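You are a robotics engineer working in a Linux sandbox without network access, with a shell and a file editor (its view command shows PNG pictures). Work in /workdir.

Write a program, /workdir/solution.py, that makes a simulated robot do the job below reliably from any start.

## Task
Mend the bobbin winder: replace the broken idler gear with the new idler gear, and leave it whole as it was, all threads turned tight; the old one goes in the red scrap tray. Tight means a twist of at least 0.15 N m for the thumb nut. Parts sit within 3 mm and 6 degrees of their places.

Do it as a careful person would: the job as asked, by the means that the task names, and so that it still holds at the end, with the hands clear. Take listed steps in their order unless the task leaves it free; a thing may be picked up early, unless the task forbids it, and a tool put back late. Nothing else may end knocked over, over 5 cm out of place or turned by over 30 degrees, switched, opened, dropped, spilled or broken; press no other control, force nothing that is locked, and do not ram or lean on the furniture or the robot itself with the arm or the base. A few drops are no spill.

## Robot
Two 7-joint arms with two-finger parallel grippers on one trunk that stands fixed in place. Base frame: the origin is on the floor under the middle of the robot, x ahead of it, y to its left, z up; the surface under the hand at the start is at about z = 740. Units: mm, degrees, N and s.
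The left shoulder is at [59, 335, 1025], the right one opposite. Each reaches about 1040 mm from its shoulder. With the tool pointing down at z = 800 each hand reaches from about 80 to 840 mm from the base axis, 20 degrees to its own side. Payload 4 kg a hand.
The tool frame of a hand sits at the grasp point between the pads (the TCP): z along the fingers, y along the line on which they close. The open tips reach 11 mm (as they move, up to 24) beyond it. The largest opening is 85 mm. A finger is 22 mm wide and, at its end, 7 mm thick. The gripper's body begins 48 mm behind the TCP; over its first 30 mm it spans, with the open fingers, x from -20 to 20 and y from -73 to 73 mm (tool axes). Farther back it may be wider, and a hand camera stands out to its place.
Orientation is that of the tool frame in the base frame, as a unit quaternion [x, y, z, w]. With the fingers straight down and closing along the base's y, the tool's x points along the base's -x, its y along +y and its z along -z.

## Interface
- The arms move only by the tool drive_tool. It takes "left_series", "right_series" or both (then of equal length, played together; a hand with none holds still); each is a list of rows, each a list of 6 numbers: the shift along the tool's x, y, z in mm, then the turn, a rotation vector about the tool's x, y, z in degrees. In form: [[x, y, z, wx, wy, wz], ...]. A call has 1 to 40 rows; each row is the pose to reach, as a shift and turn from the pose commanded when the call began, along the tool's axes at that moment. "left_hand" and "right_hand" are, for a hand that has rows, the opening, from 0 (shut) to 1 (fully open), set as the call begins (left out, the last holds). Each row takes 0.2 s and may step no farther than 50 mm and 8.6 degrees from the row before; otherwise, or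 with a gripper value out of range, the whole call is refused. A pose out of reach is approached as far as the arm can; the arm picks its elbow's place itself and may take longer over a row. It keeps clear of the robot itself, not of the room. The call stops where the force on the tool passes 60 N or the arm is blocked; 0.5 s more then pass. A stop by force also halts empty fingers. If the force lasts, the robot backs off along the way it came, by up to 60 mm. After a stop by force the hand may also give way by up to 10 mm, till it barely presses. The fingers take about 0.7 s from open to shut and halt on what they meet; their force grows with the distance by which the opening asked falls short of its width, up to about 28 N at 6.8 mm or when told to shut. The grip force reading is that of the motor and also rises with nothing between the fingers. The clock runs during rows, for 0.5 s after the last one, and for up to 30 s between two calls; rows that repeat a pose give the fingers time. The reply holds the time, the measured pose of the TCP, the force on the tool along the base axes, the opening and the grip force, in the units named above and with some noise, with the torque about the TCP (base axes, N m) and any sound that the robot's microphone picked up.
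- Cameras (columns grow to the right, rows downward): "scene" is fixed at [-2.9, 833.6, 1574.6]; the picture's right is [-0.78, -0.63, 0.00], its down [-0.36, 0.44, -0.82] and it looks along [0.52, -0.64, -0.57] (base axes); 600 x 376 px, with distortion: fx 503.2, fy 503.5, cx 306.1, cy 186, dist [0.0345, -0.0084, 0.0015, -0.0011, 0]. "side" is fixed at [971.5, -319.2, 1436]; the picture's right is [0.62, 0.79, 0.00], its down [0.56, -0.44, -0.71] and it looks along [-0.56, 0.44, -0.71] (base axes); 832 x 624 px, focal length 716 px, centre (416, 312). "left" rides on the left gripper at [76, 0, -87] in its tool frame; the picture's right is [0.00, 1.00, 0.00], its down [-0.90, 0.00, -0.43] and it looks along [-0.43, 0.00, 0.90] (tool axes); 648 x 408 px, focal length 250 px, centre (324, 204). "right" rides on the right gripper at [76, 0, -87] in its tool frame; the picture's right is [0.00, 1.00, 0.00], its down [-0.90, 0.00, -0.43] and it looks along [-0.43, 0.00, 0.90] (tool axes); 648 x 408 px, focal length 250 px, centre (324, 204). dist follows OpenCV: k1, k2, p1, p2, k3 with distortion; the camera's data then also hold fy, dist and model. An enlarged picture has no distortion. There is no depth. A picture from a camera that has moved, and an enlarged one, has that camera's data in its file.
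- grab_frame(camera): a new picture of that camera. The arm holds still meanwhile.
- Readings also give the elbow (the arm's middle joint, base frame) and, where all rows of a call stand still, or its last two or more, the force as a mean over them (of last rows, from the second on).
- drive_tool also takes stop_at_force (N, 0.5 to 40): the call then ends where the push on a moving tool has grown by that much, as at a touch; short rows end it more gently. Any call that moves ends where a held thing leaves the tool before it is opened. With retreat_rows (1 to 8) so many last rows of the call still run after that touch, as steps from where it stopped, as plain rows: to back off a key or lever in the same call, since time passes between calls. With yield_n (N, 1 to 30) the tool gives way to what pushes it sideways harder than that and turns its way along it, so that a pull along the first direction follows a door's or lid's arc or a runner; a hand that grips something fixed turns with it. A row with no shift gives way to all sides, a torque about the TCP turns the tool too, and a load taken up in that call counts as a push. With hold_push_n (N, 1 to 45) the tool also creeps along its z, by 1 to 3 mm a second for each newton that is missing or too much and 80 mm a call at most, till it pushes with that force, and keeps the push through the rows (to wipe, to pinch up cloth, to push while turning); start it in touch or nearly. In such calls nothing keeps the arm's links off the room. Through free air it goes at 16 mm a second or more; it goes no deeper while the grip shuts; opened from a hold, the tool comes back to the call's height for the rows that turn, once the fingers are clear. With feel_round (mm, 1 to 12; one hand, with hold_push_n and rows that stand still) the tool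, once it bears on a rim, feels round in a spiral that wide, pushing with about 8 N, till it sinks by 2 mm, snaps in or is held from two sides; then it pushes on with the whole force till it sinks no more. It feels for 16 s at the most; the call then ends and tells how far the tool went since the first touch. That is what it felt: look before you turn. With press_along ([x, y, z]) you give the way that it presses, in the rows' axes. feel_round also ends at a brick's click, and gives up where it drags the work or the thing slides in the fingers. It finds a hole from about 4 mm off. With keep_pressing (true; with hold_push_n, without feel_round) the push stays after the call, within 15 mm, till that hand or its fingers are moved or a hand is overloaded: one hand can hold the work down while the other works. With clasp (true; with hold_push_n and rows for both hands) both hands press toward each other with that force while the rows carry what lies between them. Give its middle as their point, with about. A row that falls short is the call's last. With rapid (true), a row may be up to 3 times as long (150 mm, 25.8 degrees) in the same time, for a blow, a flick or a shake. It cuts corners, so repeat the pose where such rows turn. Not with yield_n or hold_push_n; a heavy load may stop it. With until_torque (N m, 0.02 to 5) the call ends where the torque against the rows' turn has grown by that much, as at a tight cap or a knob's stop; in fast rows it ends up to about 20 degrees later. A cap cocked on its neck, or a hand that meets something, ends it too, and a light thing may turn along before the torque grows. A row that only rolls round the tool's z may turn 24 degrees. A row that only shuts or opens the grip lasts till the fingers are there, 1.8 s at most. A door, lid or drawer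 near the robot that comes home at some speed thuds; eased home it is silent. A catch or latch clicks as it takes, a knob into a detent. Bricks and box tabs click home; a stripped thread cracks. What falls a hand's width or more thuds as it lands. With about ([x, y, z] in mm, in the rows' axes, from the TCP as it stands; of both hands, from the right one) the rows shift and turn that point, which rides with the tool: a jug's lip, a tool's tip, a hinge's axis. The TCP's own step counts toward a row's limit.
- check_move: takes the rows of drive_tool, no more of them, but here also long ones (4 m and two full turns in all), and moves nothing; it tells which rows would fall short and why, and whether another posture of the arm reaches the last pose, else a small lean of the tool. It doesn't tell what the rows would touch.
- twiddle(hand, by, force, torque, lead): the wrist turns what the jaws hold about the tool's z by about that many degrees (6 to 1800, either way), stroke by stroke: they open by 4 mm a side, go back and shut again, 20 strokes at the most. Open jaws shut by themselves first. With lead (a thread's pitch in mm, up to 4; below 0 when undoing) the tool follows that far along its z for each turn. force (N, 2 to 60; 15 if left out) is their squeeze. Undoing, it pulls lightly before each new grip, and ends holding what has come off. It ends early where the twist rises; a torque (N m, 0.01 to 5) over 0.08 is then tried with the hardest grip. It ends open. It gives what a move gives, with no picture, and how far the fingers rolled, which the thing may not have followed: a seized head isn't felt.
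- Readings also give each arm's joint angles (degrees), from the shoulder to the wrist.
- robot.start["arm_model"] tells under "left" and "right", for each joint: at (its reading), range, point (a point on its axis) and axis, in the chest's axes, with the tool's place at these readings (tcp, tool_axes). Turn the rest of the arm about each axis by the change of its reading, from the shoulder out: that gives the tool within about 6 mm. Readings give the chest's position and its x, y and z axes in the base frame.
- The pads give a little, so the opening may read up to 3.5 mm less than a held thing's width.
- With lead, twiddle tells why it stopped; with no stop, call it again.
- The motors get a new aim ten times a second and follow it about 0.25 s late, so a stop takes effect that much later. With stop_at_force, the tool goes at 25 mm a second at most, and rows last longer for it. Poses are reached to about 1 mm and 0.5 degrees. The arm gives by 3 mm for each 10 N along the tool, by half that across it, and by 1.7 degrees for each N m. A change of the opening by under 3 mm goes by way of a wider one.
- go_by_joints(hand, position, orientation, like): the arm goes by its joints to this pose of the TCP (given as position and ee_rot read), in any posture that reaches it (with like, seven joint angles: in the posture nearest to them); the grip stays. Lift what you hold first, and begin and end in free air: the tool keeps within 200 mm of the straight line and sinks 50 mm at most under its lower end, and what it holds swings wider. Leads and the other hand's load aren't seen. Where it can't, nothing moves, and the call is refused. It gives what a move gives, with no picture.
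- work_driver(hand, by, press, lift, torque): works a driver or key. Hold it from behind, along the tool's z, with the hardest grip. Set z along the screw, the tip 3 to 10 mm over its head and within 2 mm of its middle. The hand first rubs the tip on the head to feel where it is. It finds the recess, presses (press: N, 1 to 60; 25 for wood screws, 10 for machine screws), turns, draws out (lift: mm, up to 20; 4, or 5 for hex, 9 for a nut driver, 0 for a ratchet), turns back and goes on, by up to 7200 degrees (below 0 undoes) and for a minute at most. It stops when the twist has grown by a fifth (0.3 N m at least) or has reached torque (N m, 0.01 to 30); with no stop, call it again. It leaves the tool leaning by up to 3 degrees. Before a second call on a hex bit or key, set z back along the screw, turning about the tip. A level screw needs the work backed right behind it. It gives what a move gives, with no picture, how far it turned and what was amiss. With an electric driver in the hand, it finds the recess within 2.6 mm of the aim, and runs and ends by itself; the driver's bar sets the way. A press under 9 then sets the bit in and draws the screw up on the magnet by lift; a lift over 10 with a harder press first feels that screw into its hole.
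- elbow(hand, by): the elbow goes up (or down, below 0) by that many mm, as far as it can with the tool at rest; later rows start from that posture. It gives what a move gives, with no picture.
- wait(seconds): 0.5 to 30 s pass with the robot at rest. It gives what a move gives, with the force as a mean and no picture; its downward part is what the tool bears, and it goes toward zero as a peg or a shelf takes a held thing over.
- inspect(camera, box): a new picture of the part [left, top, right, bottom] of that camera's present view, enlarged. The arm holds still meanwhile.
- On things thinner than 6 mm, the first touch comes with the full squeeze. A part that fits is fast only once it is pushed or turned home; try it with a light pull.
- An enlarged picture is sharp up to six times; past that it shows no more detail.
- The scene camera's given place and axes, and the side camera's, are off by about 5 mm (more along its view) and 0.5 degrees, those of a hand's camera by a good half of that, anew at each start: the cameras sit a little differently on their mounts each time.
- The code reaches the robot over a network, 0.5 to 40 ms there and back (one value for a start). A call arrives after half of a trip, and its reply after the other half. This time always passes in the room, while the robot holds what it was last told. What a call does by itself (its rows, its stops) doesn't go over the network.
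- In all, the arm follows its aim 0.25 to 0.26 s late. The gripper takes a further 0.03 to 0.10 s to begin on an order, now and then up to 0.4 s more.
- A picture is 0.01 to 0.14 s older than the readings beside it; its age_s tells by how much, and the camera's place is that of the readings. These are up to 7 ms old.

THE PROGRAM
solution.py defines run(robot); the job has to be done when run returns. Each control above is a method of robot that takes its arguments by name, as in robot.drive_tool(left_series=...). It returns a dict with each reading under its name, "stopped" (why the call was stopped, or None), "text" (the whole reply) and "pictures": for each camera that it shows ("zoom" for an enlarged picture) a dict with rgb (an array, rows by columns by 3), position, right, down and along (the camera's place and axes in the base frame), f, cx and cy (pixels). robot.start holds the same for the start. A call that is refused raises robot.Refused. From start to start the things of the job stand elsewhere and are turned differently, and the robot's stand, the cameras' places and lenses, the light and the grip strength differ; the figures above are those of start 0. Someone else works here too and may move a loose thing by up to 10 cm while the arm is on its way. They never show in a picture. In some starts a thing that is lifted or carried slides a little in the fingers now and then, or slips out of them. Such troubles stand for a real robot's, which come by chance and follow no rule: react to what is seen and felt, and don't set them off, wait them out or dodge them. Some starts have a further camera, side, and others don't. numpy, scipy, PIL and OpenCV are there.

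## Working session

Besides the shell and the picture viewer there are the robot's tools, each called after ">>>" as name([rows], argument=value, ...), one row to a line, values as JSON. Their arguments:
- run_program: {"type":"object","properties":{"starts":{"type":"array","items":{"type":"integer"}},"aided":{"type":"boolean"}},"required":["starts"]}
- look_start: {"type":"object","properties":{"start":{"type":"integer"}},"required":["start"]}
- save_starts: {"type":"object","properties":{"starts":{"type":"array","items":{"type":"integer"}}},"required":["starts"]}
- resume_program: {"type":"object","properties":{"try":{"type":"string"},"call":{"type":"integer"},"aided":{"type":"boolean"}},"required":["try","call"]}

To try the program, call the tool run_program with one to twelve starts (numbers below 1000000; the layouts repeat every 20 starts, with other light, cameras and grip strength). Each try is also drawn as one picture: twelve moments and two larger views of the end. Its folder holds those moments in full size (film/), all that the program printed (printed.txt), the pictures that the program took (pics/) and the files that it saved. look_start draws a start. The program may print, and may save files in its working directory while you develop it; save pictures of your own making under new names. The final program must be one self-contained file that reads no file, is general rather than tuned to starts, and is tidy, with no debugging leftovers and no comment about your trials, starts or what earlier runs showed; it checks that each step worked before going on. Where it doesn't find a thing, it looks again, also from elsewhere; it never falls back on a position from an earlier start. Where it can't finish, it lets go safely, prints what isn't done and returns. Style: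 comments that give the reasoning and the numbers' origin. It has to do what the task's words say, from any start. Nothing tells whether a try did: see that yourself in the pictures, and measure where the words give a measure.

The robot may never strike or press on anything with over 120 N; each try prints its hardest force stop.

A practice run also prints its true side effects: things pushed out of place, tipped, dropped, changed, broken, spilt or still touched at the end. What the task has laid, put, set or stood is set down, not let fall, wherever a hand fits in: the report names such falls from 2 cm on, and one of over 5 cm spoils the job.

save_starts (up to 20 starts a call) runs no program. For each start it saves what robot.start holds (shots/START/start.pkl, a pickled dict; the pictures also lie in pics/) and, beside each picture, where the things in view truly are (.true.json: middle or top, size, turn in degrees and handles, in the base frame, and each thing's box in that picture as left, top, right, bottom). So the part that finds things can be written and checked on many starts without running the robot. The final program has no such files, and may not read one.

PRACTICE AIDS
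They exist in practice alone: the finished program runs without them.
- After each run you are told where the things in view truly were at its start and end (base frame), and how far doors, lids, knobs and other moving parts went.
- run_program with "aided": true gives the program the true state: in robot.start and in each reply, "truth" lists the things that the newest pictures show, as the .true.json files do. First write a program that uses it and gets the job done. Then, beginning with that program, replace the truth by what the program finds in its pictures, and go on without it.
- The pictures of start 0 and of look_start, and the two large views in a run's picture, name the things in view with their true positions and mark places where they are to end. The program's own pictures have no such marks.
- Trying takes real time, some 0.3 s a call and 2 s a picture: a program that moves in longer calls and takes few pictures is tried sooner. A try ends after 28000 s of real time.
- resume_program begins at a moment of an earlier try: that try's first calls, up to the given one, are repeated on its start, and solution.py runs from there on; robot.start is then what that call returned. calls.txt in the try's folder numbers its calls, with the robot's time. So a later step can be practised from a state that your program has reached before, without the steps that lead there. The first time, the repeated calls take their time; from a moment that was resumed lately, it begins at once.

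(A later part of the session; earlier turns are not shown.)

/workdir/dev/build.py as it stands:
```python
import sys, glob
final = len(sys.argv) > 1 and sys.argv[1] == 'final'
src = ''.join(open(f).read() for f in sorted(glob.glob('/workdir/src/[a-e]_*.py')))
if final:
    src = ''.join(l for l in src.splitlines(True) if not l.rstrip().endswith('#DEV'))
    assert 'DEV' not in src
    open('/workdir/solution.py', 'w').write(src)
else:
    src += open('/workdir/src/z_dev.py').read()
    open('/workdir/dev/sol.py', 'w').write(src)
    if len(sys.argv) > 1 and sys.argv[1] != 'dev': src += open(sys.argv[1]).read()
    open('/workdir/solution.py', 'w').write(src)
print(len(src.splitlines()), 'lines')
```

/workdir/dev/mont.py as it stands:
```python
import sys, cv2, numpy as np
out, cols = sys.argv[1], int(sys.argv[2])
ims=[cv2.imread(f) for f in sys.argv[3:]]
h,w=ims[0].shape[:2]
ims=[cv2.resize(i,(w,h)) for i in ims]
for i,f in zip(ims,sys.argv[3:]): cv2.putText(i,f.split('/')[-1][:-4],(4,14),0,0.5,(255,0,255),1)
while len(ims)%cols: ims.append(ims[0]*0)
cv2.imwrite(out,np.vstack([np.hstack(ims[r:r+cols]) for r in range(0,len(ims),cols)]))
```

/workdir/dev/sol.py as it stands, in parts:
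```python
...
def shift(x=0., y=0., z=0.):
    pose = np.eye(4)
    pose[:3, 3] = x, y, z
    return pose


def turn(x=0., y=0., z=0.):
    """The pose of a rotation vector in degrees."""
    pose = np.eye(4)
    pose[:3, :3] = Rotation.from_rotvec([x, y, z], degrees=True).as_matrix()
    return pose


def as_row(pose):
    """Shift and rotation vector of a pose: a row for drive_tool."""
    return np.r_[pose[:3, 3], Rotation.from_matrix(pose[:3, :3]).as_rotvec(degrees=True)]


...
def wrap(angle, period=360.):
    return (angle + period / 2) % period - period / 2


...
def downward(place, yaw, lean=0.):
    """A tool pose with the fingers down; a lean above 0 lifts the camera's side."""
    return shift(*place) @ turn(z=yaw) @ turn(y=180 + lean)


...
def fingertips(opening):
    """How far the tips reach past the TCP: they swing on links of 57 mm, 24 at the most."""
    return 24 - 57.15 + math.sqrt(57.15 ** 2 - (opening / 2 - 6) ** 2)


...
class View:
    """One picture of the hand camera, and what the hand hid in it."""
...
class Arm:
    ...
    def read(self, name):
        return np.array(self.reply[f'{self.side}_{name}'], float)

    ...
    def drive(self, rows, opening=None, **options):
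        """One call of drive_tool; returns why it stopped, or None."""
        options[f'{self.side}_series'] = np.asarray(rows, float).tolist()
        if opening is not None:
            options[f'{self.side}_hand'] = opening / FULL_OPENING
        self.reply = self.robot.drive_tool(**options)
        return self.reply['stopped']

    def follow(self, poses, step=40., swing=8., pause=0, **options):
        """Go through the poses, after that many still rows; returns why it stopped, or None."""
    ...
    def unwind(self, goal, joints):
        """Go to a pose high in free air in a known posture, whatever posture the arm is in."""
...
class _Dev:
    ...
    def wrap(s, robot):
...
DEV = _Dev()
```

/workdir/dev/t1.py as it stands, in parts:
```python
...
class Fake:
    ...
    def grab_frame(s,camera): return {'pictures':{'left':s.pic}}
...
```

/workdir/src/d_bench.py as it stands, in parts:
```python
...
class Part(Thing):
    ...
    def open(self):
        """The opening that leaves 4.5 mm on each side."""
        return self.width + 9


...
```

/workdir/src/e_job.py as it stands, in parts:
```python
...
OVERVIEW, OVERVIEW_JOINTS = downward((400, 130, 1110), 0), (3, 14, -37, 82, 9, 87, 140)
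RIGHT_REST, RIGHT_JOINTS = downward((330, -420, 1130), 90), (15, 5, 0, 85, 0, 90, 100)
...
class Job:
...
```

```bash
cd /workdir && ls runs runs/011* | head -80; cat dev/lg.py; cat dev/t4.py; cat dev/t1.py
```

```text
runs:
002_start0
003_start12
004_start0
005_start0
006_start0
007_start0
008_start0
009_start21
009_start30
009_start31
009_start38
010_start0
010_start22
010_start23
010_start24
010_start25
010_start26
011_start0
011_start23
011_start31
011_start35

runs/011_start0:
calls.txt
film
film.png
fit001.jpg
fit002.jpg
fit003.jpg
fit004.jpg
fit005.jpg
fit006.jpg
fit007.jpg
fit008.jpg
fit009.jpg
fit010.jpg
fit011.jpg
fit012.jpg
fit013.jpg
fit014.jpg
fit015.jpg
fit016.jpg
fit017.jpg
fit018.jpg
fit019.jpg
fit020.jpg
fit021.jpg
fit022.jpg
fit023.jpg
fit024.jpg
fit025.jpg
fit026.jpg
fit027.jpg
fit028.jpg
fit029.jpg
fit030.jpg
fit031.jpg
fit032.jpg
fit033.jpg
fit034.jpg
fit035.jpg
fit036.jpg
fit037.jpg
fit038.jpg
fit039.jpg
fit040.jpg
fit041.jpg
fit042.jpg
fit043.jpg
fit044.jpg
fit045.jpg
fit046.jpg
fit047.jpg
fit048.jpg
fit049.jpg
fit050.jpg
fit051.jpg
fit052.jpg
fit053.jpg
import sys, json, numpy as np
from scipy.spatial.transform import Rotation as Rot
lo,hi=int(sys.argv[2]),int(sys.argv[3]); S=sys.argv[4] if len(sys.argv)>4 else 'left'
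for l in open(sys.argv[1]+'/log.txt'):
    d=json.loads(l); r=d['r']
    if not lo<=d['n']<=hi: continue
    if S+'_position' not in r or d['call'] in ('inspect','grab_frame'): print(d['n'],d['call']); continue
    R=Rot.from_quat(r[S+'_ee_rot']).as_matrix()
    ex=[x[:130] for x in r['text'].split('\n') if not x.startswith(('left_','right_','chest','time','left joints','right joints'))]
    print(d['n'],r['time'],r[S+'_position'],round(np.degrees(np.arctan2(-R[1,0],-R[0,0]))),[round(x) for x in r[S+'_joint angles']],r[S+'_contact_force'],r[S+'_wrist_torque'][2],r[S+'_opening'],r[S+'_grasp_force'],ex or '',[(t['centre'],t['tilt']) for t in r.get('truth',[]) if len(sys.argv)>5 and t['name']==sys.argv[5]] or '')
import sys; sys.path.insert(0,'dev')
from t1 import *
ims=[]
for s in (21,31,38):
    fs=[f[:-4] for f in sorted(glob.glob(f'runs/009_start{s}/pics/*_zoom.png'))]
    R=Fake(load(f'runs/009_start{s}/pics/003_left')); R.inspect=lambda camera,box:{'pictures':{'zoom':load(fs[0])}}
    J=Job(R); B=J.bench; J.camera.balance(); v=J.camera.look(); print(s,B.spot(B.bed,v)); ims.append(DEV.draw(*DEV.lastfit))
    if B.bed.local is None: continue
    for p in (B.crank,B.plate,*B.nuts,B.old): p.put(B.bed.pose@p.seat,B.bed)
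    views=[View(load(f),J.camera,85) for f in fs[:4]]; t0=time.time()
    pose,sh=refine(views,B.laden(B.bed),B.bed.pose,(10,10,0,0,0,10),B.others(B.bed),mount=(3,3,3,.4,.4,.4),reaches=(7,6,4,3,2,1,.6,.4)); B.bed.put(pose)
    print(DEV.pose(pose),np.load('dev/true_pose.npy')[s%20].round(1),sh,as_row(J.camera.error).round(2),time.time()-t0)
    ims+=[DEV.draw(v,BED,pose,B.others(B.bed)) for v in (views[0],views[2])]
while len(ims)%3: ims.append(ims[0]*0)
cv2.imwrite('v/m.jpg',np.vstack([np.hstack(ims[r:r+3]) for r in range(0,len(ims),3)]))
"""offline: survey on saved wide pictures (zoom emulated by cropping)"""
import sys, json, glob, time, pickle; sys.path.insert(0,'dev')
from sol import *
def load(path):
    c=json.load(open(path+'.json')); c['rgb']=cv2.imread(path+'.png')[:,:,::-1].copy(); return c
class Fake:
    def __init__(s, pic):
        s.pic=pic; s.start=pickle.load(open('shots/0/start.pkl','rb'))
        T=View(pic,type('C',(),dict(gains=np.ones(3),error=np.eye(4))),85).tool
        s.start['left_position']=T[:3,3]; s.start['left_ee_rot']=Rotation.from_matrix(T[:3,:3]).as_quat()
    def grab_frame(s,camera): return {'pictures':{'left':s.pic}}
    def inspect(s,camera,box): return {'pictures':{'zoom':s.pic}}
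if __name__=='__main__':
  ims=[]
  for d in sorted(glob.glob('runs/009*')+glob.glob('runs/010*')):
    fs=glob.glob(d+'/pics/003_left.png')
    if not fs: continue
    t0=time.time()
    J=Job(Fake(load(fs[0][:-4]))); B=J.bench; J.camera.balance(); v=J.camera.look()
    out=[]
    B.map_leaflet(v); ok=B.spot(B.bed,v)
    for t in (B.tray,B.dish): B.spot(t,v)
    print(d,[(t.name,DEV.pose(t.pose)) for t in (B.bed,B.tray,B.dish) if t.local is not None],[np.round(b) for b in B.blobs(B.new,v)],round(time.time()-t0,1))
    im=np.clip(v.image[:,:,::-1],0,255).astype(np.uint8)//2
    for n,c in dict(teal=(255,255,0),blue=(255,0,0),red=(0,0,255),orange=(0,165,255),pale=(255,255,255),dark=(255,0,255)).items(): im[v.colour(n)]=c
    for s in v.hand.solids: cv2.polylines(im,[cv2.convexHull(np.clip(v.project(apply(v.tool,s.points))[0],-9999,9999).round().astype(np.int32))],True,(0,255,0))
    h=cv2.resize(np.clip((B.heights(0)-740)*3,0,255).astype(np.uint8)[50:500,100:700],(260,195)); im[213:,388:]=h[...,None]
    ims.append(im)
  while len(ims)%3: ims.append(ims[0]*0)
  cv2.imwrite('v/m.jpg',np.vstack([np.hstack(ims[r:r+3]) for r in range(0,9,3)]))
```

```bash
cd /workdir && for s in 0 23 31 35; do echo == $s; grep -E "calibrated|brass|survey \[|TROUBLE|lowered|felt|mounted|confirm|nut height|unwound|STOPPED" runs/011_start$s/notes.txt | cut -c1-220; done
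```

```text
== 0
1 9.8 unwound right [329.8, -419.8, 1130.1] [-116.2, -21.3, -66.1, 93.7, -19.7, 94.7, -39.9]
2 11.3 unwound left [399.1, 129.7, 1110.2] [3.5, 13.9, -35.6, 81.5, 8.2, 87.2, 141.3]
5 11.3    brass 0.11999999731779099 0.2800000011920929
18 23.6 calibrated 5 (548.8 115.9 743.1 | -105.2 t0.0) share 0.63 mount [0.48, -0.52, -2.6, 0.15, 0.27, -0.12]
23 28.0 survey [('winder', '(548.8 115.9 743.1 | -105.2 t0.0)'), ('red tray', '(586.2 -157.0 743.1 | 100.7 t0.0)'), ('blue dish', '(531.0 362.4 743.1 | 79.4 t0.0)'), ('new gear', '(410.0 50.2 743.1 | 6.2 t0.0)')] front 3
37 49.6    lowered [-1.22, -0.42, 0.77, 0.07, -0.07, -0.12] [0.9, 0.1, 1.3]
84 155.0    lowered [0.14, -0.85, 0.2, -0.0, -0.0, 0.0] [0.2, -0.5, 0.2]
131 264.0    lowered [-0.78, -0.18, 0.2, -0.11, -0.04, -0.0] [-0.6, -0.5, 0.7]
148 285.6    lowered [0.04, -0.19, -0.88, -0.02, -0.11, 0.11] [-0.9, 0.7, 0.3]
165 307.1    lowered [0.76, 0.0, -0.21, -0.04, -0.1, 0.19] [0.6, 0.4, 0.5]
189 331.1    lowered [-0.4, 0.24, -20.1, -0.02, -0.14, -0.27] [-0.6, 0.2, 0.5]
190 334.7    felt [0.5, -0.33, -1.22, 0.0, 0.59, -0.36] [0.2, -0.9, -0.2]
193 336.6   mounted new gear 0.37 (12.6 0.2 22.4 | -0.6 t0.0)
215 360.9    lowered [0.53, -0.65, -1.09, 0.0, 0.05, 0.09] [-0.7, 1.8, 0.8]
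218 363.0   mounted bridge plate 0.75 (-0.2 0.7 46.8 | -0.0 t0.0)
238 383.2    lowered [0.29, 0.38, -0.29, 0.21, 0.39, 0.02] [0.0, -0.4, 0.6]
241 385.3   mounted thumb nut 6.7 (-76.9 0.0 60.7 | -0.6 t0.0)
289 490.9    confirm stopped in row 12 (left hand): the torque grew by the amount asked; the commanded pose is now the measured one -28.54 [-0.02, 0.08, -0.14]
292 492.7    nut height -0.16
316 513.5    lowered [0.39, 0.09, -0.28, 0.08, -0.12, 0.14] [-0.1, -1.4, -0.5]
319 515.6   mounted thumb nut 5.84 (75.0 0.1 59.8 | 0.0 t0.0)
367 620.7    confirm stopped in row 12 (left hand): the torque grew by the amount asked; the commanded pose is now the measured one -30.81 [-0.01, -0.01, -0.01]
370 623.2    nut height -0.57
387 642.5    lowered [0.48, 0.36, -11.05, 0.12, 0.16, 0.06] [-0.7, 0.8, -0.2]
388 645.3    felt [1.72, -0.17, -1.4, 0.05, 0.51, -0.16] [0.2, -0.9, 0.1]
392 648.7   mounted crank -1.22 (-34.8 0.2 54.8 | 0.6 t0.0)
== 23
1 10.0 unwound right [330.0, -419.8, 1130.0] [-116.8, -21.8, -66.1, 93.7, -20.0, 94.9, -39.3]
2 16.8 unwound left [400.4, 130.5, 1109.4] [2.2, 14.2, -37.0, 81.5, 8.5, 87.1, 141.3]
5 16.8    brass 0.11999999731779099 0.2800000011920929
18 28.8 calibrated 5 (465.6 68.1 741.1 | -97.3 t0.0) share 0.76 mount [-1.65, -0.16, 1.84, 0.09, 0.06, 0.06]
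24 33.0 survey [('winder', '(465.6 68.1 741.1 | -97.3 t0.0)'), ('red tray', '(417.8 -96.4 741.1 | -2.7 t0.0)'), ('blue dish', '(387.6 310.7 741.1 | 87.8 t0.0)'), ('new gear', '(508.5 241.2 741.1 | 7.9 t0.0)')] front 340.
38 56.3    lowered [0.66, -0.38, -0.09, -0.09, -0.06, -0.21] [-0.5, 0.6, 0.5]
85 166.1    lowered [0.02, 0.51, 0.3, 0.17, 0.14, 0.01] [0.2, 0.0, -0.1]
132 276.6    lowered [0.72, -0.47, -0.01, 0.04, -0.1, -0.08] [-0.1, 0.2, -0.3]
149 298.1    lowered [0.19, -0.47, 0.21, -0.14, -0.18, -0.2] [0.5, 0.5, 0.2]
166 320.2    lowered [-0.24, 1.13, 0.75, 0.05, -0.4, -0.14] [1.0, -0.1, 0.3]
188 346.0    lowered [0.09, -0.08, -0.08, 0.04, -0.04, 0.11] [1.7, 0.1, 0.6]
191 348.1   mounted new gear -1.17 (13.1 -0.0 20.8 | -0.2 t0.0)
211 371.5    lowered [-0.26, -0.04, 0.17, 0.05, -0.01, -0.23] [-0.2, -0.7, 0.9]
214 373.6   mounted bridge plate -0.25 (-0.9 0.0 45.8 | 0.1 t0.0)
236 395.6    lowered [0.22, 0.62, -6.17, -0.01, 0.12, 0.27] [-0.6, -0.7, 0.0]
237 397.8    felt [0.88, -0.37, -0.17, 0.79, 0.07, 0.05] [0.2, 1.1, 0.7]
240 399.7   mounted thumb nut 6.03 (-77.1 -0.0 60.0 | 0.6 t0.0)
288 505.7    confirm stopped in row 3 (left hand): the torque grew by the amount asked; the commanded pose is now the measured one -1.02 [0.1, 0.15, -0.04]
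291 507.5    nut height -0.0
311 527.8    lowered [0.21, -0.04, 0.81, 0.01, -0.03, 0.16] [-0.4, -0.4, 1.2]
314 529.9   mounted thumb nut 6.22 (75.1 -0.0 60.2 | 0.1 t0.0)
362 633.7    confirm stopped in row 4 (left hand): the torque grew by the amount asked; the commanded pose is now the measured one -6.28 [-0.09, 0.04, 0.11]
365 635.6    nut height -1.15
384 657.5    lowered [-0.05, -0.38, -0.46, 0.04, 0.06, 0.02] [0.5, 0.4, -1.2]
388 661.3   mounted crank 0.27 (-35.5 -0.0 56.3 | -0.2 t0.0)
== 31
1 9.8 unwound right [330.2, -419.6, 1130.1] [-116.9, -21.6, -66.5, 93.5, -19.8, 95.1, -39.9]
2 11.3 unwound left [399.4, 129.6, 1110.6] [2.4, 14.1, -37.1, 81.3, 8.5, 87.3, 141.0]
5 11.3    brass 0.1899999976158142 0.5299999713897705
15 21.7 calibrated 4 (658.6 59.8 743.1 | -101.9 t0.0) share 0.78 mount [-1.45, -0.34, 2.85, 0.23, 0.36, 0.04]
21 26.1 survey [('winder', '(658.6 59.8 743.1 | -101.9 t0.0)'), ('red tray', '(446.8 -91.9 743.1 | 138.4 t0.0)'), ('blue dish', '(583.8 279.4 743.1 | 107.5 t0.0)'), ('new gear', '(508.8 85.1 743.1 | 10.0 t0.0)')] front 3
35 48.1    lowered [-0.52, 2.33, 1.45, 0.13, -0.08, 0.02] [0.6, 0.0, -0.5]
82 158.5    lowered [-1.36, 1.89, 0.0, -0.0, -0.0, -0.0] [0.7, 0.2, 1.1]
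129 282.1    lowered [-1.05, 0.38, -0.2, -0.0, 0.0, 0.0] [-0.7, 1.4, 0.0]
146 303.6    lowered [0.33, 0.91, -0.28, 0.02, -0.01, -0.05] [-0.4, 0.4, 0.0]
163 325.5    lowered [-0.68, 0.25, -0.04, -0.14, -0.05, 0.1] [0.0, 0.2, 0.9]
185 348.8    lowered [-0.69, 0.22, -0.65, 0.0, -0.27, 0.21] [1.1, -0.6, 1.7]
188 351.3   mounted new gear 0.1 (12.8 -0.3 22.1 | -0.3 t0.0)
210 373.7    lowered [0.81, -0.63, -10.61, -0.02, -0.23, 0.35] [1.1, 2.3, -1.2]
211 379.0    felt [-1.19, -1.13, -0.61, 0.19, 0.25, -0.22] [-0.6, -1.3, 0.0]
214 381.3   mounted bridge plate 0.78 (-1.7 0.9 46.8 | 0.2 t0.0)
236 403.6    lowered [-0.49, -0.2, -0.97, 0.06, -0.11, 0.02] [1.7, -0.1, -0.2]
239 405.5   mounted thumb nut 6.18 (-77.1 0.1 60.2 | 0.2 t0.0)
287 533.9    confirm stopped in row 4 (left hand): the torque grew by the amount asked; the commanded pose is now the measured one -4.29 [-0.17, -0.22, 0.02]
290 535.8    nut height 0.46
293 540.7 TROUBLE the fingers met something on their way down
313 557.4 STOPPED the thumb nut is nowhere to be seen
== 35
1 10.0 unwound right [330.5, -420.4, 1130.1] [-117.3, -21.5, -66.8, 93.5, -19.7, 95.1, -39.9]
2 12.5 unwound left [399.7, 129.8, 1109.9] [2.2, 14.4, -37.4, 81.3, 8.6, 87.4, 140.7]
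5 12.5    brass 0.07000000029802322 0.38999998569488525
18 24.3 calibrated 5 (451.2 114.4 740.7 | -41.6 t0.0) share 0.61 mount [0.97, -0.02, -0.03, -0.25, 0.2, -0.03]
23 28.3 survey [('winder', '(451.2 114.4 740.7 | -41.6 t0.0)'), ('red tray', '(473.1 -76.7 740.7 | 88.4 t0.0)'), ('blue dish', '(426.2 424.1 740.7 | 90.1 t0.0)'), ('new gear', '(265.1 245.0 740.7 | 12.2 t0.0)')] front 24
37 50.6    lowered [0.09, 0.33, -0.29, 0.11, 0.19, 0.02] [-1.1, -0.5, 1.1]
84 160.9    lowered [-0.26, 0.84, 0.21, 0.02, -0.23, -0.13] [-1.0, -0.3, 0.3]
131 273.2    lowered [0.74, 0.38, 1.0, 0.01, 0.25, 0.14] [-0.5, 0.3, 0.9]
148 295.1    lowered [0.19, 0.68, -0.82, 0.11, -0.01, 0.12] [0.1, 0.0, -0.1]
165 315.9    lowered [1.08, 0.52, -0.26, 0.24, 0.01, 0.16] [-0.4, 0.6, 1.4]
189 341.4    lowered [-5.97, -0.96, -19.16, 0.05, 0.1, -0.04] [-0.1, -0.6, 0.2]
190 347.5    felt [0.77, 0.43, -1.15, 0.38, 0.85, -0.03] [1.7, -0.7, 0.5]
193 349.4   mounted new gear 0.6 (12.8 0.1 22.6 | 5.0 t0.0)
213 372.1    lowered [0.39, -0.72, -0.26, -0.1, 0.17, -0.0] [-1.1, 0.0, 1.3]
216 374.2   mounted bridge plate 0.47 (-0.6 0.9 46.5 | 0.1 t0.0)
236 395.7    lowered [-0.5, -0.19, 0.0, -0.05, 0.12, 0.33] [-0.9, -0.2, 0.3]
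239 397.6   mounted thumb nut 6.07 (-76.5 0.0 60.1 | -1.1 t0.0)
283 499.3    confirm stopped in row 4 (left hand): the torque grew by the amount asked; the commanded pose is now the measured one -1.69 [-0.02, 0.02, -0.07]
286 501.0    nut height 0.14
306 520.7    lowered [-0.3, 0.37, 0.42, 0.04, -0.12, 0.1] [0.8, -0.7, 0.0]
309 522.6   mounted thumb nut 5.77 (75.3 0.0 59.8 | 0.2 t0.0)
357 625.8    confirm stopped in row 4 (left hand): the torque grew by the amount asked; the commanded pose is now the measured one -6.7 [-0.1, 0.0, 0.05]
360 627.6    nut height -0.18
380 649.1    lowered [0.07, 0.15, -0.24, 0.21, -0.11, 0.4] [0.4, 0.2, -1.0]
384 652.8   mounted crank -0.11 (-34.6 0.1 55.9 | 0.3 t0.0)
```

```bash
cd /workdir && grep -n -B22 -A14 "TROUBLE" runs/011_start31/notes.txt | cut -c1-330
```

```text
225-273 499.6       truth [('thumb nut', [670.0, 137.0, 803.0], 173.0, 0, [795.0, 811.0]), ('thumb nut', [603.0, -94.0, 748.0], 69.0, 0, [740.0, 756.0])]
226-275 509.7    screw 10 [669.5, 135.2, 826.7] [-0.7, -3.6, -0.3] [0.02, -0.05, -0.01] 22.2
227-275 509.7       truth [('thumb nut', [670.0, 137.0, 802.0], -7.0, 0, [794.0, 810.0]), ('thumb nut', [603.0, -94.0, 748.0], 69.0, 0, [740.0, 756.0])]
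228-277 520.0    screw 11 [670.0, 136.4, 826.5] [-2.3, -2.2, 1.3] [0.08, -0.03, 0.0] 22.0
229-277 520.0       truth [('thumb nut', [670.0, 137.0, 802.0], 173.0, 0, [794.0, 810.0]), ('thumb nut', [603.0, -94.0, 748.0], 69.0, 0, [740.0, 756.0])]
230-279 526.2       > drive_tool ['stopped in row 6 (left hand): the torque grew by the amount asked; the commanded pose is now the measured one'] F [0.6, -0.3, -1.3] o 22.1
231-279 526.2    screw 12 [670.4, 136.7, 827.2] [0.6, -0.3, -1.3] [-0.03, -0.07, -0.2] 22.1
232-279 526.2       truth [('thumb nut', [670.0, 137.0, 802.0], 143.0, 0, [794.0, 810.0]), ('thumb nut', [603.0, -94.0, 748.0], 69.0, 0, [740.0, 756.0])]
233-285 531.5    settled 4 [0.16, 0.2, -0.63, -0.35, -0.3, -0.09]
234-287 533.9       > drive_tool ['stopped in row 4 (left hand): the torque grew by the amount asked; the commanded pose is now the measured one'] F [-0.9, 1.2, 0.2] o 23.5
235-287 533.9    confirm stopped in row 4 (left hand): the torque grew by the amount asked; the commanded pose is now the measured one -4.29 [-0.17, -0.22, 0.02]
236-287 533.9       truth [('bobbin winder bed', [656.0, 61.0, 773.0], -100.0, 0, [740.0, 806.0]), ('thumb nut', [670.0, 137.0, 802.0], 138.0, 0, [794.0, 810.0]), ('thumb nut', [603.0, -94.0, 748.0], 69.0, 0, [740.0, 756.0])]
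237-289 535.8    fit 43 BED+ pic 50 (656.0 61.6 743.1 | -100.4 t0.0) score 0.99 d [0.12, 0.02, 0.0]
238-290 535.8    fit 44 NUT pic 51 (669.9 137.4 797.6 | -100.5 t0.0) score 0.80 d [0.05, 0.06, 0.46]
239-290 535.8    nut height 0.46
240-290 535.8 STEP put the second nut back
241-290 535.8    chose (602.3 -93.1 768.4 | -121.4 t180.0) margin 10
242-290 535.8   travel (602.3 -93.1 813.4 | -121.4 t180.0) 6 top 863.29
243-292 538.1    fit 45 NUT pic 52 (601.9 -93.4 743.1 | -100.7 t0.0) score 0.84 d [-0.38, -0.34, 0.0]
244-292 538.1   take thumb nut (601.9 -93.4 743.1 | -100.7 t0.0)
245-292 538.1       truth [('bobbin winder bed', [656.0, 61.0, 773.0], -100.0, 0, [740.0, 806.0]), ('thumb nut', [670.0, 137.0, 802.0], 138.0, 0, [794.0, 810.0]), ('thumb nut', [603.0, -94.0, 748.0], 69.0, 0, [740.0, 756.0])]
246-293 540.7       > drive_tool ["stopped in row 9 (left hand): the force on the tool changed by as much as was asked; the commanded pose now lies on the row's line, as far along as the tool got"] F [-0.6, 0.1, -1.1] o 31.6
247:293 540.7 TROUBLE the fingers met something on their way down
248-293 540.7       truth [('thumb nut', [670.0, 137.0, 802.0], 138.0, 0, [794.0, 810.0]), ('thumb nut', [604.0, -99.0, 751.0], 58.0, 90, [735.0, 767.0])]
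249-294 542.2    chose (601.9 -93.4 768.4 | -120.7 t180.0) margin 10
250-294 542.2   travel (601.9 -93.4 813.4 | -120.7 t180.0) 1 top 813.37
251-296 542.9    fit 46 NUT pic 53 (604.3 -99.2 743.1 | -100.7 t0.0) score 0.30 d [2.33, -5.75, -0.0]
252-298 542.9    fit 47 NUT pic 55 (606.8 -100.5 743.4 | -2.1 t0.0) score 0.30 d [2.67, -0.77, 0.23]
253-298 542.9   travel (400.0 130.0 1110.0 | -0.0 t180.0) 12 top 1110.0
254-301 547.6    fit 48 NUT pic 57 (319.5 -204.5 743.1 | 0.0 t0.0) score 0.06 d [0.53, -0.22, 0.0]
255-302 547.6    fit 49 NUT pic 58 (616.5 122.7 743.1 | -0.1 t0.0) score 0.15 d [0.41, -1.93, -0.0]
256-303 547.6    fit 50 NUT pic 59 (607.6 -100.4 743.1 | 1.4 t0.0) score 0.45 d [2.05, -0.52, -0.02]
257-304 547.6    fit 51 NUT pic 60 (554.4 250.9 743.1 | -0.6 t0.0) score 0.41 d [6.7, 2.94, 0.01]
258-304 547.6   travel (400.0 130.0 1110.0 | 180.0 t180.0) 10 top 1111.16
259-306 551.3   travel (400.0 380.0 1080.0 | 90.0 t180.0) 6 top 1103.55
260-308 554.0   travel (440.0 -60.0 1050.0 | 90.0 t180.0) 10 top 1076.89
261-311 557.4    fit 52 NUT pic 64 (635.3 -31.3 765.3 | 1.0 t0.0) score 0.19 d [6.32, -6.29, 0.13]
```

```bash
cd /workdir && python3 dev/lg.py runs/011_start31 290 296 left "thumb nut" | cut -c1-420; python3 dev/mont.py v/m.jpg 2 runs/011_start31/fit045.jpg runs/011_start31/fit046.jpg runs/011_start31/fit044.jpg runs/011_start31/fit050.jpg; python3 - <<'E'
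import json
for l in open('/workdir/runs/011_start31/log.txt'):
    d=json.loads(l)
    if d['n'] in (291,293): print(d['kw'])
E
```

```text
290 inspect
291 538.1 [605.2, -96.8, 811.6] -121 [54, 76, 74, 37, -69, 92, -77] [0.9, 0.8, 0.1] 0.0 31.6 0.2  [([670.0, 137.0, 802.0], 0), ([603.0, -94.0, 748.0], 0)]
292 inspect
293 540.7 [599.3, -92.2, 777.4] -121 [56, 78, 74, 44, -70, 88, -73] [-0.6, 0.1, -1.1] 0.0 31.6 0.1 ["stopped in row 9 (left hand): the force on the tool changed by as much as was asked; the commanded pose now lies on the row's line"] [([670.0, 137.0, 802.0], 0), ([604.0, -99.0, 751.0], 90)]
294 542.2 [599.3, -92.4, 836.7] -121 [56, 73, 74, 41, -67, 92, -75] [0.6, -0.1, -0.1] 0.03 31.6 0.1  [([670.0, 137.0, 802.0], 0), ([604.0, -99.0, 751.0], 90)]
295 542.9 [601.9, -94.5, 814.6] -121 [55, 76, 75, 39, -70, 92, -76] [0.1, 0.0, 1.0] -0.01 31.6 0.1  [([670.0, 137.0, 802.0], 0), ([604.0, -99.0, 751.0], 90)]
296 inspect
{'rapid': True, 'left_series': [7, [-230.63591297746612, 68.97705647272335, 58.393583020162396, -0.17314567490203744, -0.3252134399399266, -1.469251330293422]], 'left_hand': 0.3764705882352941}
{'stop_at_force': 6.0, 'left_series': [9, [0.31980834241150546, -4.4611330029752025, 44.08801767611783, -0.21041681755402186, -0.27490335246380376, 0.08864049742713324]]}
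```

View /workdir/v/m.jpg

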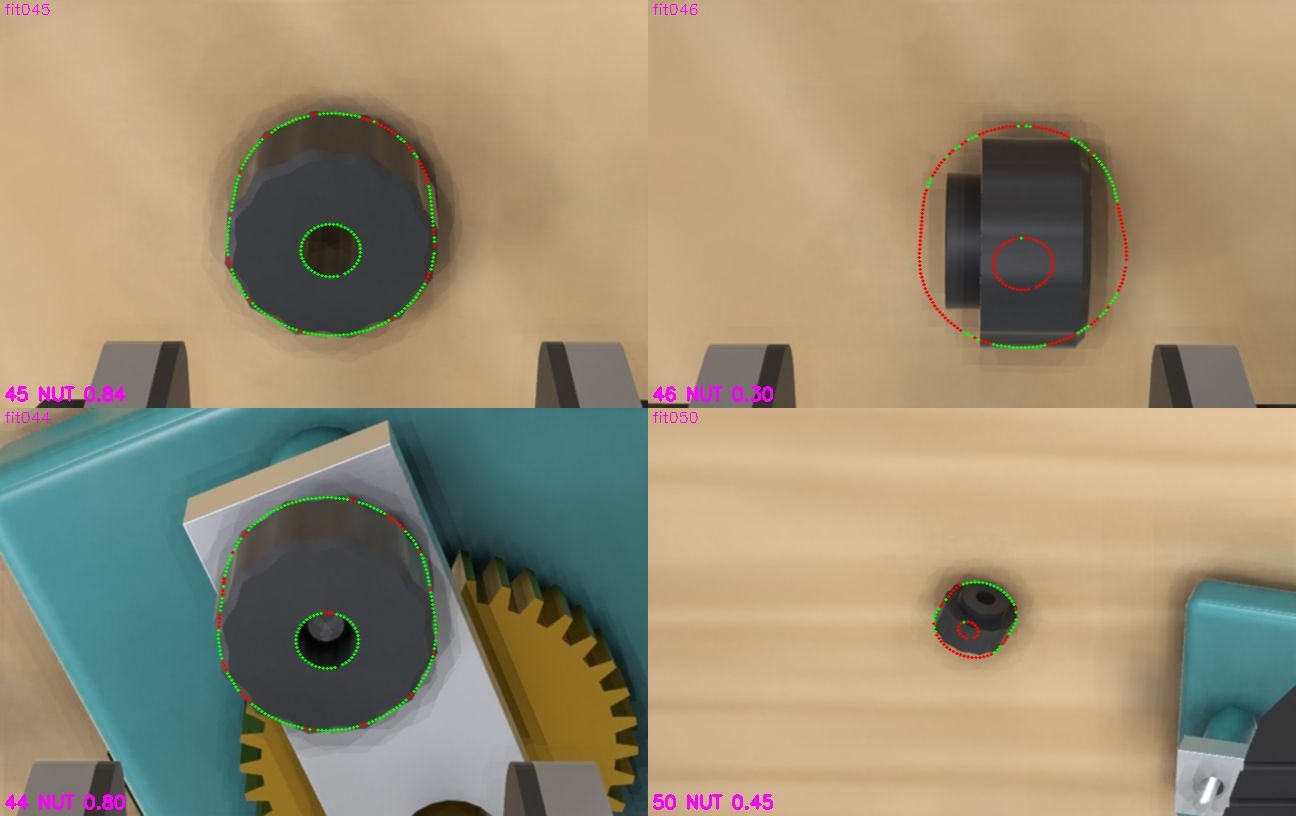

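```bash
cd /workdir && cat > dev/cmd.py <<'E'
import sys, json; sys.path.insert(0,'dev')
from sol import *
def P(r):
    T=shift(*r['left_position']); T[:3,:3]=Rotation.from_quat(r['left_ee_rot']).as_matrix(); return T
lo,hi=int(sys.argv[2]),int(sys.argv[3]); cmd=None; t=0
for l in open(sys.argv[1]+'/log.txt'):
    d=json.loads(l); r=d['r']; kw=d['kw']
    if 'left_position' not in r:
        if lo<=d['n']<=hi: print(d['n'],d['call'],list(r)[:6])
        continue
    M=P(r)
    if d['call']=='go_by_joints':
        if kw['hand']=='left': cmd=shift(*kw['position']); cmd[:3,:3]=Rotation.from_quat(kw['orientation']).as_matrix()
    elif d['call']=='drive_tool':
        n,row=kw['left_series']; 
        if r['stopped'] or 'hold_push_n' in kw: cmd=M
        else: cmd=cmd@shift(*row[:3])@turn(*row[3:])
    if cmd is not None and lo<=d['n']<=hi:
        e=as_row(inv(cmd)@M)
        print(d['n'],'%.1f'%(r['time']-t),d['call'][:5],kw.get('left_series',[0])[0],'R' if kw.get('rapid') else ' ','S' if r['stopped'] else ' ',np.round(kw.get('left_series',[0,[0]])[1],1).tolist(),'err',(M-cmd)[:3,3].round(1).tolist(),e[3:].round(2).tolist())
    t=r['time']
E
python3 dev/cmd.py runs/011_start31 2 62 | cut -c1-170
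```

```text
2 1.5 go_by 0     [0] err [-0.6, -0.4, 0.6] [0.0, -0.11, 0.0]
3 grab_frame ['stopped', 'text', 'taken', 'truth']
4 grab_frame ['stopped', 'text', 'taken', 'truth']
5 inspect ['stopped', 'text', '3.77 times; it has an f, cx and cy of its own', 'truth']
6 inspect ['stopped', 'text', '6.00 times; it has an f, cx and cy of its own', 'truth']
7 3.4 drive 8 R   [-230.9, -102.0, 204.6, -7.6, -19.0, -43.0] err [-3.3, 1.1, -1.7] [0.07, 0.07, 0.05]
8 0.9 drive 2     [0.0, 0.0, 0.0, 0.0, 0.0, 0.0] err [-3.2, 1.3, -1.1] [0.22, 0.0, 0.02]
9 inspect ['stopped', 'text', '1.65 times; it has an f, cx and cy of its own', 'truth']
10 2.0 drive 7 R   [-41.8, 6.9, 7.9, -17.5, 14.5, -99.0] err [-0.6, 0.9, -0.3] [-0.1, 0.07, -0.18]
11 0.9 drive 2     [0.0, 0.0, 0.0, 0.0, 0.0, 0.0] err [-0.4, 0.1, -0.1] [0.04, 0.15, 0.19]
12 inspect ['stopped', 'text', '2.05 times; it has an f, cx and cy of its own', 'truth']
13 2.3 drive 6 R   [8.7, 10.8, 0.7, -0.0, -0.1, -100.1] err [-0.2, -0.4, -0.4] [0.01, -0.16, -0.09]
14 0.9 drive 2     [0.0, 0.0, 0.0, 0.0, 0.0, 0.0] err [-0.1, -0.2, -0.9] [-0.05, -0.06, 0.07]
15 inspect ['stopped', 'text', '1.59 times; it has an f, cx and cy of its own', 'truth']
16 4.4 drive 13 R   [-41.6, -267.6, -197.7, -0.2, -0.1, -116.4] err [0.1, 1.8, 2.0] [0.12, -0.34, 0.19]
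17 grab_frame ['stopped', 'text', 'taken', 'truth']
18 inspect ['stopped', 'text', '3.98 times; it has an f, cx and cy of its own', 'truth']
19 inspect ['stopped', 'text', '5.10 times; it has an f, cx and cy of its own', 'truth']
20 inspect ['stopped', 'text', '6.00 times; it has an f, cx and cy of its own', 'truth']
21 inspect ['stopped', 'text', '6.00 times; it has an f, cx and cy of its own', 'truth']
22 4.8 drive 9 R   [-264.6, -37.8, 240.6, -0.3, 0.1, -167.9] err [-0.2, -0.0, 2.1] [0.14, -0.24, 0.08]
23 inspect ['stopped', 'text', '2.31 times; it has an f, cx and cy of its own', 'truth']
24 inspect ['stopped', 'text', '3.04 times; it has an f, cx and cy of its own', 'truth']
25 3.0 drive 9     [0.4, -2.1, 44.3, -0.1, 0.4, -0.3] err [0.4, 0.8, -0.1] [-0.03, -0.05, 0.05]
26 0.7 drive 1     [-0.6, 0.8, -2.2, 0.2, -0.2, 0.0] err [0.2, 1.0, 1.8] [-0.19, 0.26, 0.01]
27 0.7 drive 1     [0.2, 0.1, 1.8, 0.2, -0.3, 0.0] err [0.0, 1.1, 0.9] [0.2, 0.28, 0.09]
28 0.9 drive 1     [0.2, 0.1, -0.9, -0.4, -0.0, -0.1] err [0.1, 1.6, 0.2] [-0.13, 0.03, 0.06]
29 0.7 drive 1     [0.0, 0.5, -0.7, 0.3, 0.2, 0.0] err [0.0, -0.3, -0.5] [0.01, -0.04, -0.09]
30 0.7 drive 1     [-0.3, -1.9, -0.8, -0.1, 0.1, 0.1] err [0.0, 0.0, -0.3] [0.05, -0.1, -0.24]
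31 1.4 drive 2     [0.0, 0.0, 0.0, 0.0, 0.0, 0.0] err [-0.4, -0.1, -0.4] [0.05, -0.1, -0.12]
32 1.7 drive 6     [-0.0, -0.0, -6.0, 0.0, -0.0, 0.0] err [1.5, 0.7, 2.7] [0.08, 0.25, -0.24]
33 0.9 drive 2     [-1.7, 1.2, -3.8, -0.0, -0.3, 0.1] err [0.2, -0.1, -0.2] [-0.18, -0.07, 0.23]
34 3.9 drive 8     [-102.1, -22.0, 51.1, 0.2, 32.0, 0.1] err [0.2, 2.0, -0.9] [-0.04, -0.17, 0.15]
35 2.6 drive 9   S [-8.6, 1.6, 15.1, -0.2, 0.1, -0.0] err [0.0, 0.0, 0.0] [-0.0, -0.0, 0.0]
36 2.2 drive 7     [0.0, 0.0, -45.0, -0.0, 0.0, -0.0] err [-1.0, 0.1, -0.2] [-0.0, -0.0, 0.0]
37 inspect ['stopped', 'text', '2.83 times; it has an f, cx and cy of its own', 'truth']
38 3.6 drive 5 R   [141.6, -23.2, 13.3, -0.1, -31.5, -0.2] err [-2.0, 1.5, -0.5] [-0.14, 0.29, -0.02]
39 inspect ['stopped', 'text', '2.27 times; it has an f, cx and cy of its own', 'truth']
40 inspect ['stopped', 'text', '6.00 times; it has an f, cx and cy of its own', 'truth']
41 2.8 drive 9     [1.7, 0.4, 44.5, 0.2, -0.2, 0.0] err [-1.7, 1.0, 0.5] [-0.3, 0.48, -0.07]
42 0.7 drive 1     [-0.2, -0.3, 1.0, 0.2, -0.2, 0.0] err [-1.2, 0.2, 0.9] [-0.03, 0.4, -0.12]
43 0.7 drive 1     [-0.7, -0.7, 0.4, -0.3, 0.1, 0.0] err [-1.1, 1.4, 0.1] [0.24, 0.32, -0.17]
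44 0.8 drive 1     [0.1, 1.2, -0.8, -0.3, 0.1, 0.0] err [-1.6, 1.4, 0.3] [-0.03, 0.53, -0.22]
45 0.7 drive 1     [0.6, -0.1, 0.2, 0.3, -0.2, 0.0] err [-0.6, 1.1, -0.3] [-0.04, 0.01, -0.27]
46 0.7 drive 1     [-1.1, -0.1, -0.5, 0.0, 0.5, 0.0] err [-1.5, 1.2, 0.2] [-0.32, 0.11, 0.15]
47 2.2 drive 8 R   [0.9, -0.1, 0.5, 0.1, -0.3, 106.4] err [0.1, 0.8, 1.1] [0.46, -0.14, 0.06]
48 0.7 drive 1     [0.4, 1.6, 0.9, -0.3, 0.4, 0.1] err [0.2, 0.9, -0.0] [0.24, -0.17, -0.29]
49 0.8 drive 1     [0.1, -0.0, -1.1, 0.2, 0.0, 0.3] err [0.3, -0.3, -0.2] [0.29, 0.22, -0.06]
50 0.7 drive 1     [-1.0, 0.7, -0.1, -0.1, -0.4, -0.2] err [0.1, 0.1, 0.4] [0.17, 0.24, 0.1]
51 0.8 drive 1     [0.3, -0.3, 0.6, 0.1, -0.0, -0.2] err [0.6, 0.8, -0.5] [0.26, 0.13, -0.09]
52 0.8 drive 1     [0.9, 0.1, -0.9, -0.1, 0.1, 0.2] err [0.3, 1.2, -0.3] [0.41, -0.09, -0.28]
53 3.7 drive 9     [0.0, 0.0, 0.0, 0.0, 0.0, -180.0] err [0.5, -0.1, 0.7] [-0.61, -0.03, -0.59]
54 3.5 drive 9     [0.0, 0.0, 0.0, 0.0, 0.0, 180.0] err [-0.5, 1.5, 0.6] [0.34, 0.26, -0.18]
55 3.3 drive 9     [0.0, 0.0, 0.0, 0.0, 0.0, -180.0] err [-0.4, 0.6, 0.6] [-0.55, -0.13, -0.28]
56 3.2 drive 9     [0.0, 0.0, 0.0, 0.0, 0.0, 180.0] err [-0.2, 0.5, 0.1] [0.46, 0.07, 0.23]
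57 3.4 drive 9     [0.0, 0.0, 0.0, 0.0, 0.0, -180.0] err [-0.4, 0.6, 0.6] [-0.55, -0.13, -0.34]
58 3.3 drive 9     [0.0, 0.0, 0.0, 0.0, 0.0, 180.0] err [-0.0, 1.1, -0.8] [0.4, 0.17, -0.02]
59 3.2 drive 9     [0.0, 0.0, 0.0, 0.0, 0.0, -180.0] err [-0.5, 0.5, 0.8] [-0.53, -0.38, -0.69]
60 3.3 drive 9     [0.0, 0.0, 0.0, 0.0, 0.0, 180.0] err [0.1, 0.9, 0.2] [0.3, 0.11, -0.02]
61 3.2 drive 9     [0.0, 0.0, 0.0, 0.0, 0.0, -180.0] err [-0.2, 1.0, 0.5] [-0.45, -0.07, -0.34]
62 3.3 drive 9     [0.0, 0.0, 0.0, 0.0, 0.0, 180.0] err [-0.4, 1.9, -0.8] [0.36, 0.01, 0.13]
```

```bash
cd /workdir && cat > dev/x1.py <<'E'


def run(robot):
    robot = DEV.wrap(robot)
    job = Job(robot); arm = job.arm
    job.right.unwind(RIGHT_REST, RIGHT_JOINTS); arm.unwind(OVERVIEW, OVERVIEW_JOINTS)
    def show(tag):
        print(tag, arm.reply['time'], arm.read('position'), as_row(inv(ref) @ arm.reading)[3:].round(2), arm.read('joint angles'))
    def pic():
        p = robot.grab_frame(camera='left')['pictures']['left']
        T = View(p, job.camera, 85).tool
        print('   pic', T[:3, 3].round(2), as_row(inv(ref) @ T)[3:].round(2), p.get('age_s'))
    for place, yaw in (((450, 100, 900), 120), ((620, 0, 900), 200)):
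        ref = downward(place, yaw)
        arm.follow([ref], step=45, swing=20, rapid=True); show('go'); pic(); pic()
        for k in range(4):
            arm.drive([np.zeros(6)]); show('still')
        pic()
        for k in range(2):
            arm.reply = robot.wait(seconds=2); show('wait'); pic()
        for ax in (0, 2):
            for s in (.4,) * 4 + (-.4,) * 4:
                r = np.zeros(6); r[ax] = s
                arm.drive([r]); show('step %d %.1f' % (ax, s))
        for s in (2, -2, 2, -2):
            r = np.zeros(6); r[1] = s
            arm.drive([r]); show('y %.1f' % s)
            arm.drive([np.zeros(6)]); show('  still')
        for s in (2, -2, 2, -2):
            r = np.zeros(6); r[1] = s
            arm.drive([r / 4, r / 2, r * .75, r, r]); show('y slow %.1f' % s)
        pic()
    for place in ((400, 250), (600, 230), (420, -60)):
        ref = downward((*place, 790), 150)
        arm.follow([shift(z=100) @ ref, ref], step=45, swing=20, opening=0)
        for f in (2, 3):
            arm.follow([shift(z=-32) @ ref], step=2, stop_at_force=f); print('touch', arm.read('position'), arm.read('position')[2] - fingertips(0), arm.read('contact_force'), arm.opening); pic()
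            arm.follow([shift(z=6) @ arm.reading])
        arm.follow([shift(z=100) @ ref])
E
python3 dev/build.py dev/x1.py
```

```text
1386 lines
```

>>> run_program(starts=[0], aided=true)

```text
start 0: the program ran to its end; ended at 108 s after 108 calls; force stops 0; side effects: none; picture: runs/012_start0/film.png
truly, at the start (base frame, mm): bobbin winder bed middle [549.0, 115.0, 773.0], turned -105.0 degrees; drive gear middle [558.0, 149.0, 784.0], turned -105.0 degrees; spindle gear middle [537.0, 74.0, 787.0], turned -105.0 degrees; idler gear middle [410.0, 50.0, 751.0], turned -7.0 degrees; bridge plate middle [549.0, 116.0, 790.0], turned -105.0 degrees; thumb nut middle [569.0, 189.0, 802.0], turned -105.0 degrees; thumb nut middle [529.0, 43.0, 802.0], turned -105.0 degrees; crank middle [542.0, 153.0, 820.0], turned -105.0 degrees; broken idler gear middle [545.0, 103.0, 773.0], turned -105.0 degrees; red scrap tray top [585.0, -157.0, 744.0], turned 100.0 degrees; spares dish middle [533.0, 362.0, 748.0], turned -101.0 degrees; scrap tray middle [585.0, -157.0, 748.0], turned -80.0 degrees; bobbin winder leaflet middle [782.0, 143.0, 873.0], turned -86.0 degrees
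truly, at the end (base frame, mm): bobbin winder bed middle [549.0, 115.0, 773.0], turned -105.0 degrees; drive gear middle [558.0, 149.0, 784.0], turned -105.0 degrees; spindle gear middle [537.0, 74.0, 787.0], turned -105.0 degrees; idler gear middle [410.0, 50.0, 751.0], turned -7.0 degrees; bridge plate middle [549.0, 116.0, 790.0], turned -105.0 degrees; thumb nut middle [569.0, 189.0, 802.0], turned -105.0 degrees; thumb nut middle [529.0, 43.0, 802.0], turned -105.0 degrees; crank middle [542.0, 153.0, 820.0], turned -105.0 degrees; broken idler gear middle [545.0, 103.0, 773.0], turned -105.0 degrees; red scrap tray top [585.0, -157.0, 744.0], turned 100.0 degrees; scrap tray middle [585.0, -157.0, 748.0], turned -80.0 degrees; bobbin winder leaflet middle [782.0, 143.0, 873.0], turned -86.0 degrees
  61.3  58.1  48.4 -47.8  88.3 -29.7]
step 2 -0.4 64.0 [620.7   1.  899.5] [ 0.19  0.27 -0.17] [ 48.9  61.3  58.1  48.4 -47.8  88.3 -29.7]
step 2 -0.4 64.7 [620.7   1.  899.5] [ 0.19  0.27 -0.17] [ 48.9  61.3  58.1  48.4 -47.8  88.3 -29.7]
step 2 -0.4 65.5 [6.197e+02 3.000e-01 8.996e+02] [ 0.19  0.27 -0.17] [ 49.1  61.2  58.1  48.5 -47.8  88.3 -29.7]
step 2 -0.4 66.2 [6.198e+02 4.000e-01 8.997e+02] [ 0.19  0.27 -0.17] [ 49.   61.2  58.1  48.5 -47.8  88.3 -29.7]
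y 2.0 66.9 [ 6.211e+02 -9.000e-01  9.007e+02] [ 0.3   0.29 -0.17] [ 48.8  61.4  58.1  47.8 -47.8  88.7 -30.1]
  still 67.6 [621.   -1.1 900.8] [ 0.19  0.27 -0.17] [ 48.8  61.3  58.1  47.8 -47.8  88.6 -30.1]
y -2.0 68.3 [621.1   1.2 900.3] [ 0.19  0.27 -0.28] [ 48.8  61.2  58.1  48.2 -47.7  88.4 -29.8]
  still 69.0 [621.    1.  900.5] [ 0.19  0.27 -0.15] [ 48.8  61.2  58.1  48.2 -47.7  88.5 -29.8]
y 2.0 69.7 [ 6.208e+02 -8.000e-01  9.007e+02] [ 0.3   0.29 -0.17] [ 48.8  61.3  58.   47.8 -47.7  88.6 -30.1]
  still 70.4 [ 6.209e+02 -6.000e-01  9.005e+02] [ 0.3   0.29 -0.17] [ 48.8  61.3  58.   47.8 -47.7  88.6 -30.1]
y -2.0 71.1 [620.2   1.3 900.7] [ 0.19  0.27 -0.15] [ 48.9  61.1  58.   48.5 -47.6  88.3 -29.7]
  still 71.9 [620.2   1.3 900.6] [ 0.19  0.27 -0.15] [ 48.9  61.1  58.   48.4 -47.6  88.4 -29.7]
y slow 2.0 73.4 [ 6.210e+02 -7.000e-01  9.004e+02] [ 0.3   0.29 -0.17] [ 48.8  61.3  57.9  47.9 -47.7  88.5 -30.1]
y slow -2.0 74.9 [620.5   1.6 900.9] [ 0.19  0.27 -0.15] [ 48.8  61.1  57.9  48.4 -47.6  88.3 -29.7]
y slow 2.0 76.4 [ 6.209e+02 -4.000e-01  9.006e+02] [ 0.3   0.29 -0.17] [ 48.8  61.3  57.8  47.8 -47.6  88.5 -30.1]
y slow -2.0 77.9 [6.205e+02 7.000e-01 9.005e+02] [ 0.19  0.27 -0.15] [ 48.9  61.1  57.8  48.3 -47.5  88.3 -29.9]
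   pic [620.73   1.06 901.33] [ 0.17  0.36 -0.25] 0.014
touch [399.9 249.2 763.9] 740.2158333394427 [-0.3  0.1  1.1] 0.0
   pic [400.1  249.34 764.7 ] [-0.07  0.15 -0.22] 0.024
touch [399.8 249.6 763.9] 740.2158333394427 [-0.2 -0.2  0.3] 0.0
   pic [399.82 249.54 764.69] [-0.07  0.16 -0.22] 0.029
touch [601.  231.1 774. ] 750.3158333394427 [0.1 0.5 0.6] 0.0
   pic [600.94 231.26 775.13] [ 0.03 -0.17 -0.1 ] 0.04
touch [601.3 231.  773.6] 749.9158333394428 [ 0.2 -0.1  0.6] 0.0
   pic [601.64 231.2  774.24] [-0.22  0.27 -0.09] 0.025
touch [418.4 -60.5 763.9] 740.2158333394427 [-0.4  0.9 -0.3] 0.0
   pic [418.65 -60.09 764.78] [ 0.08  0.02 -0.07] 0.028
touch [418.7 -59.6 763.9] 740.2158333394427 [0.  0.  0.3] 0.0
   pic [419.18 -59.36 764.56] [ 0.08  0.03 -0.04] 0.026
```

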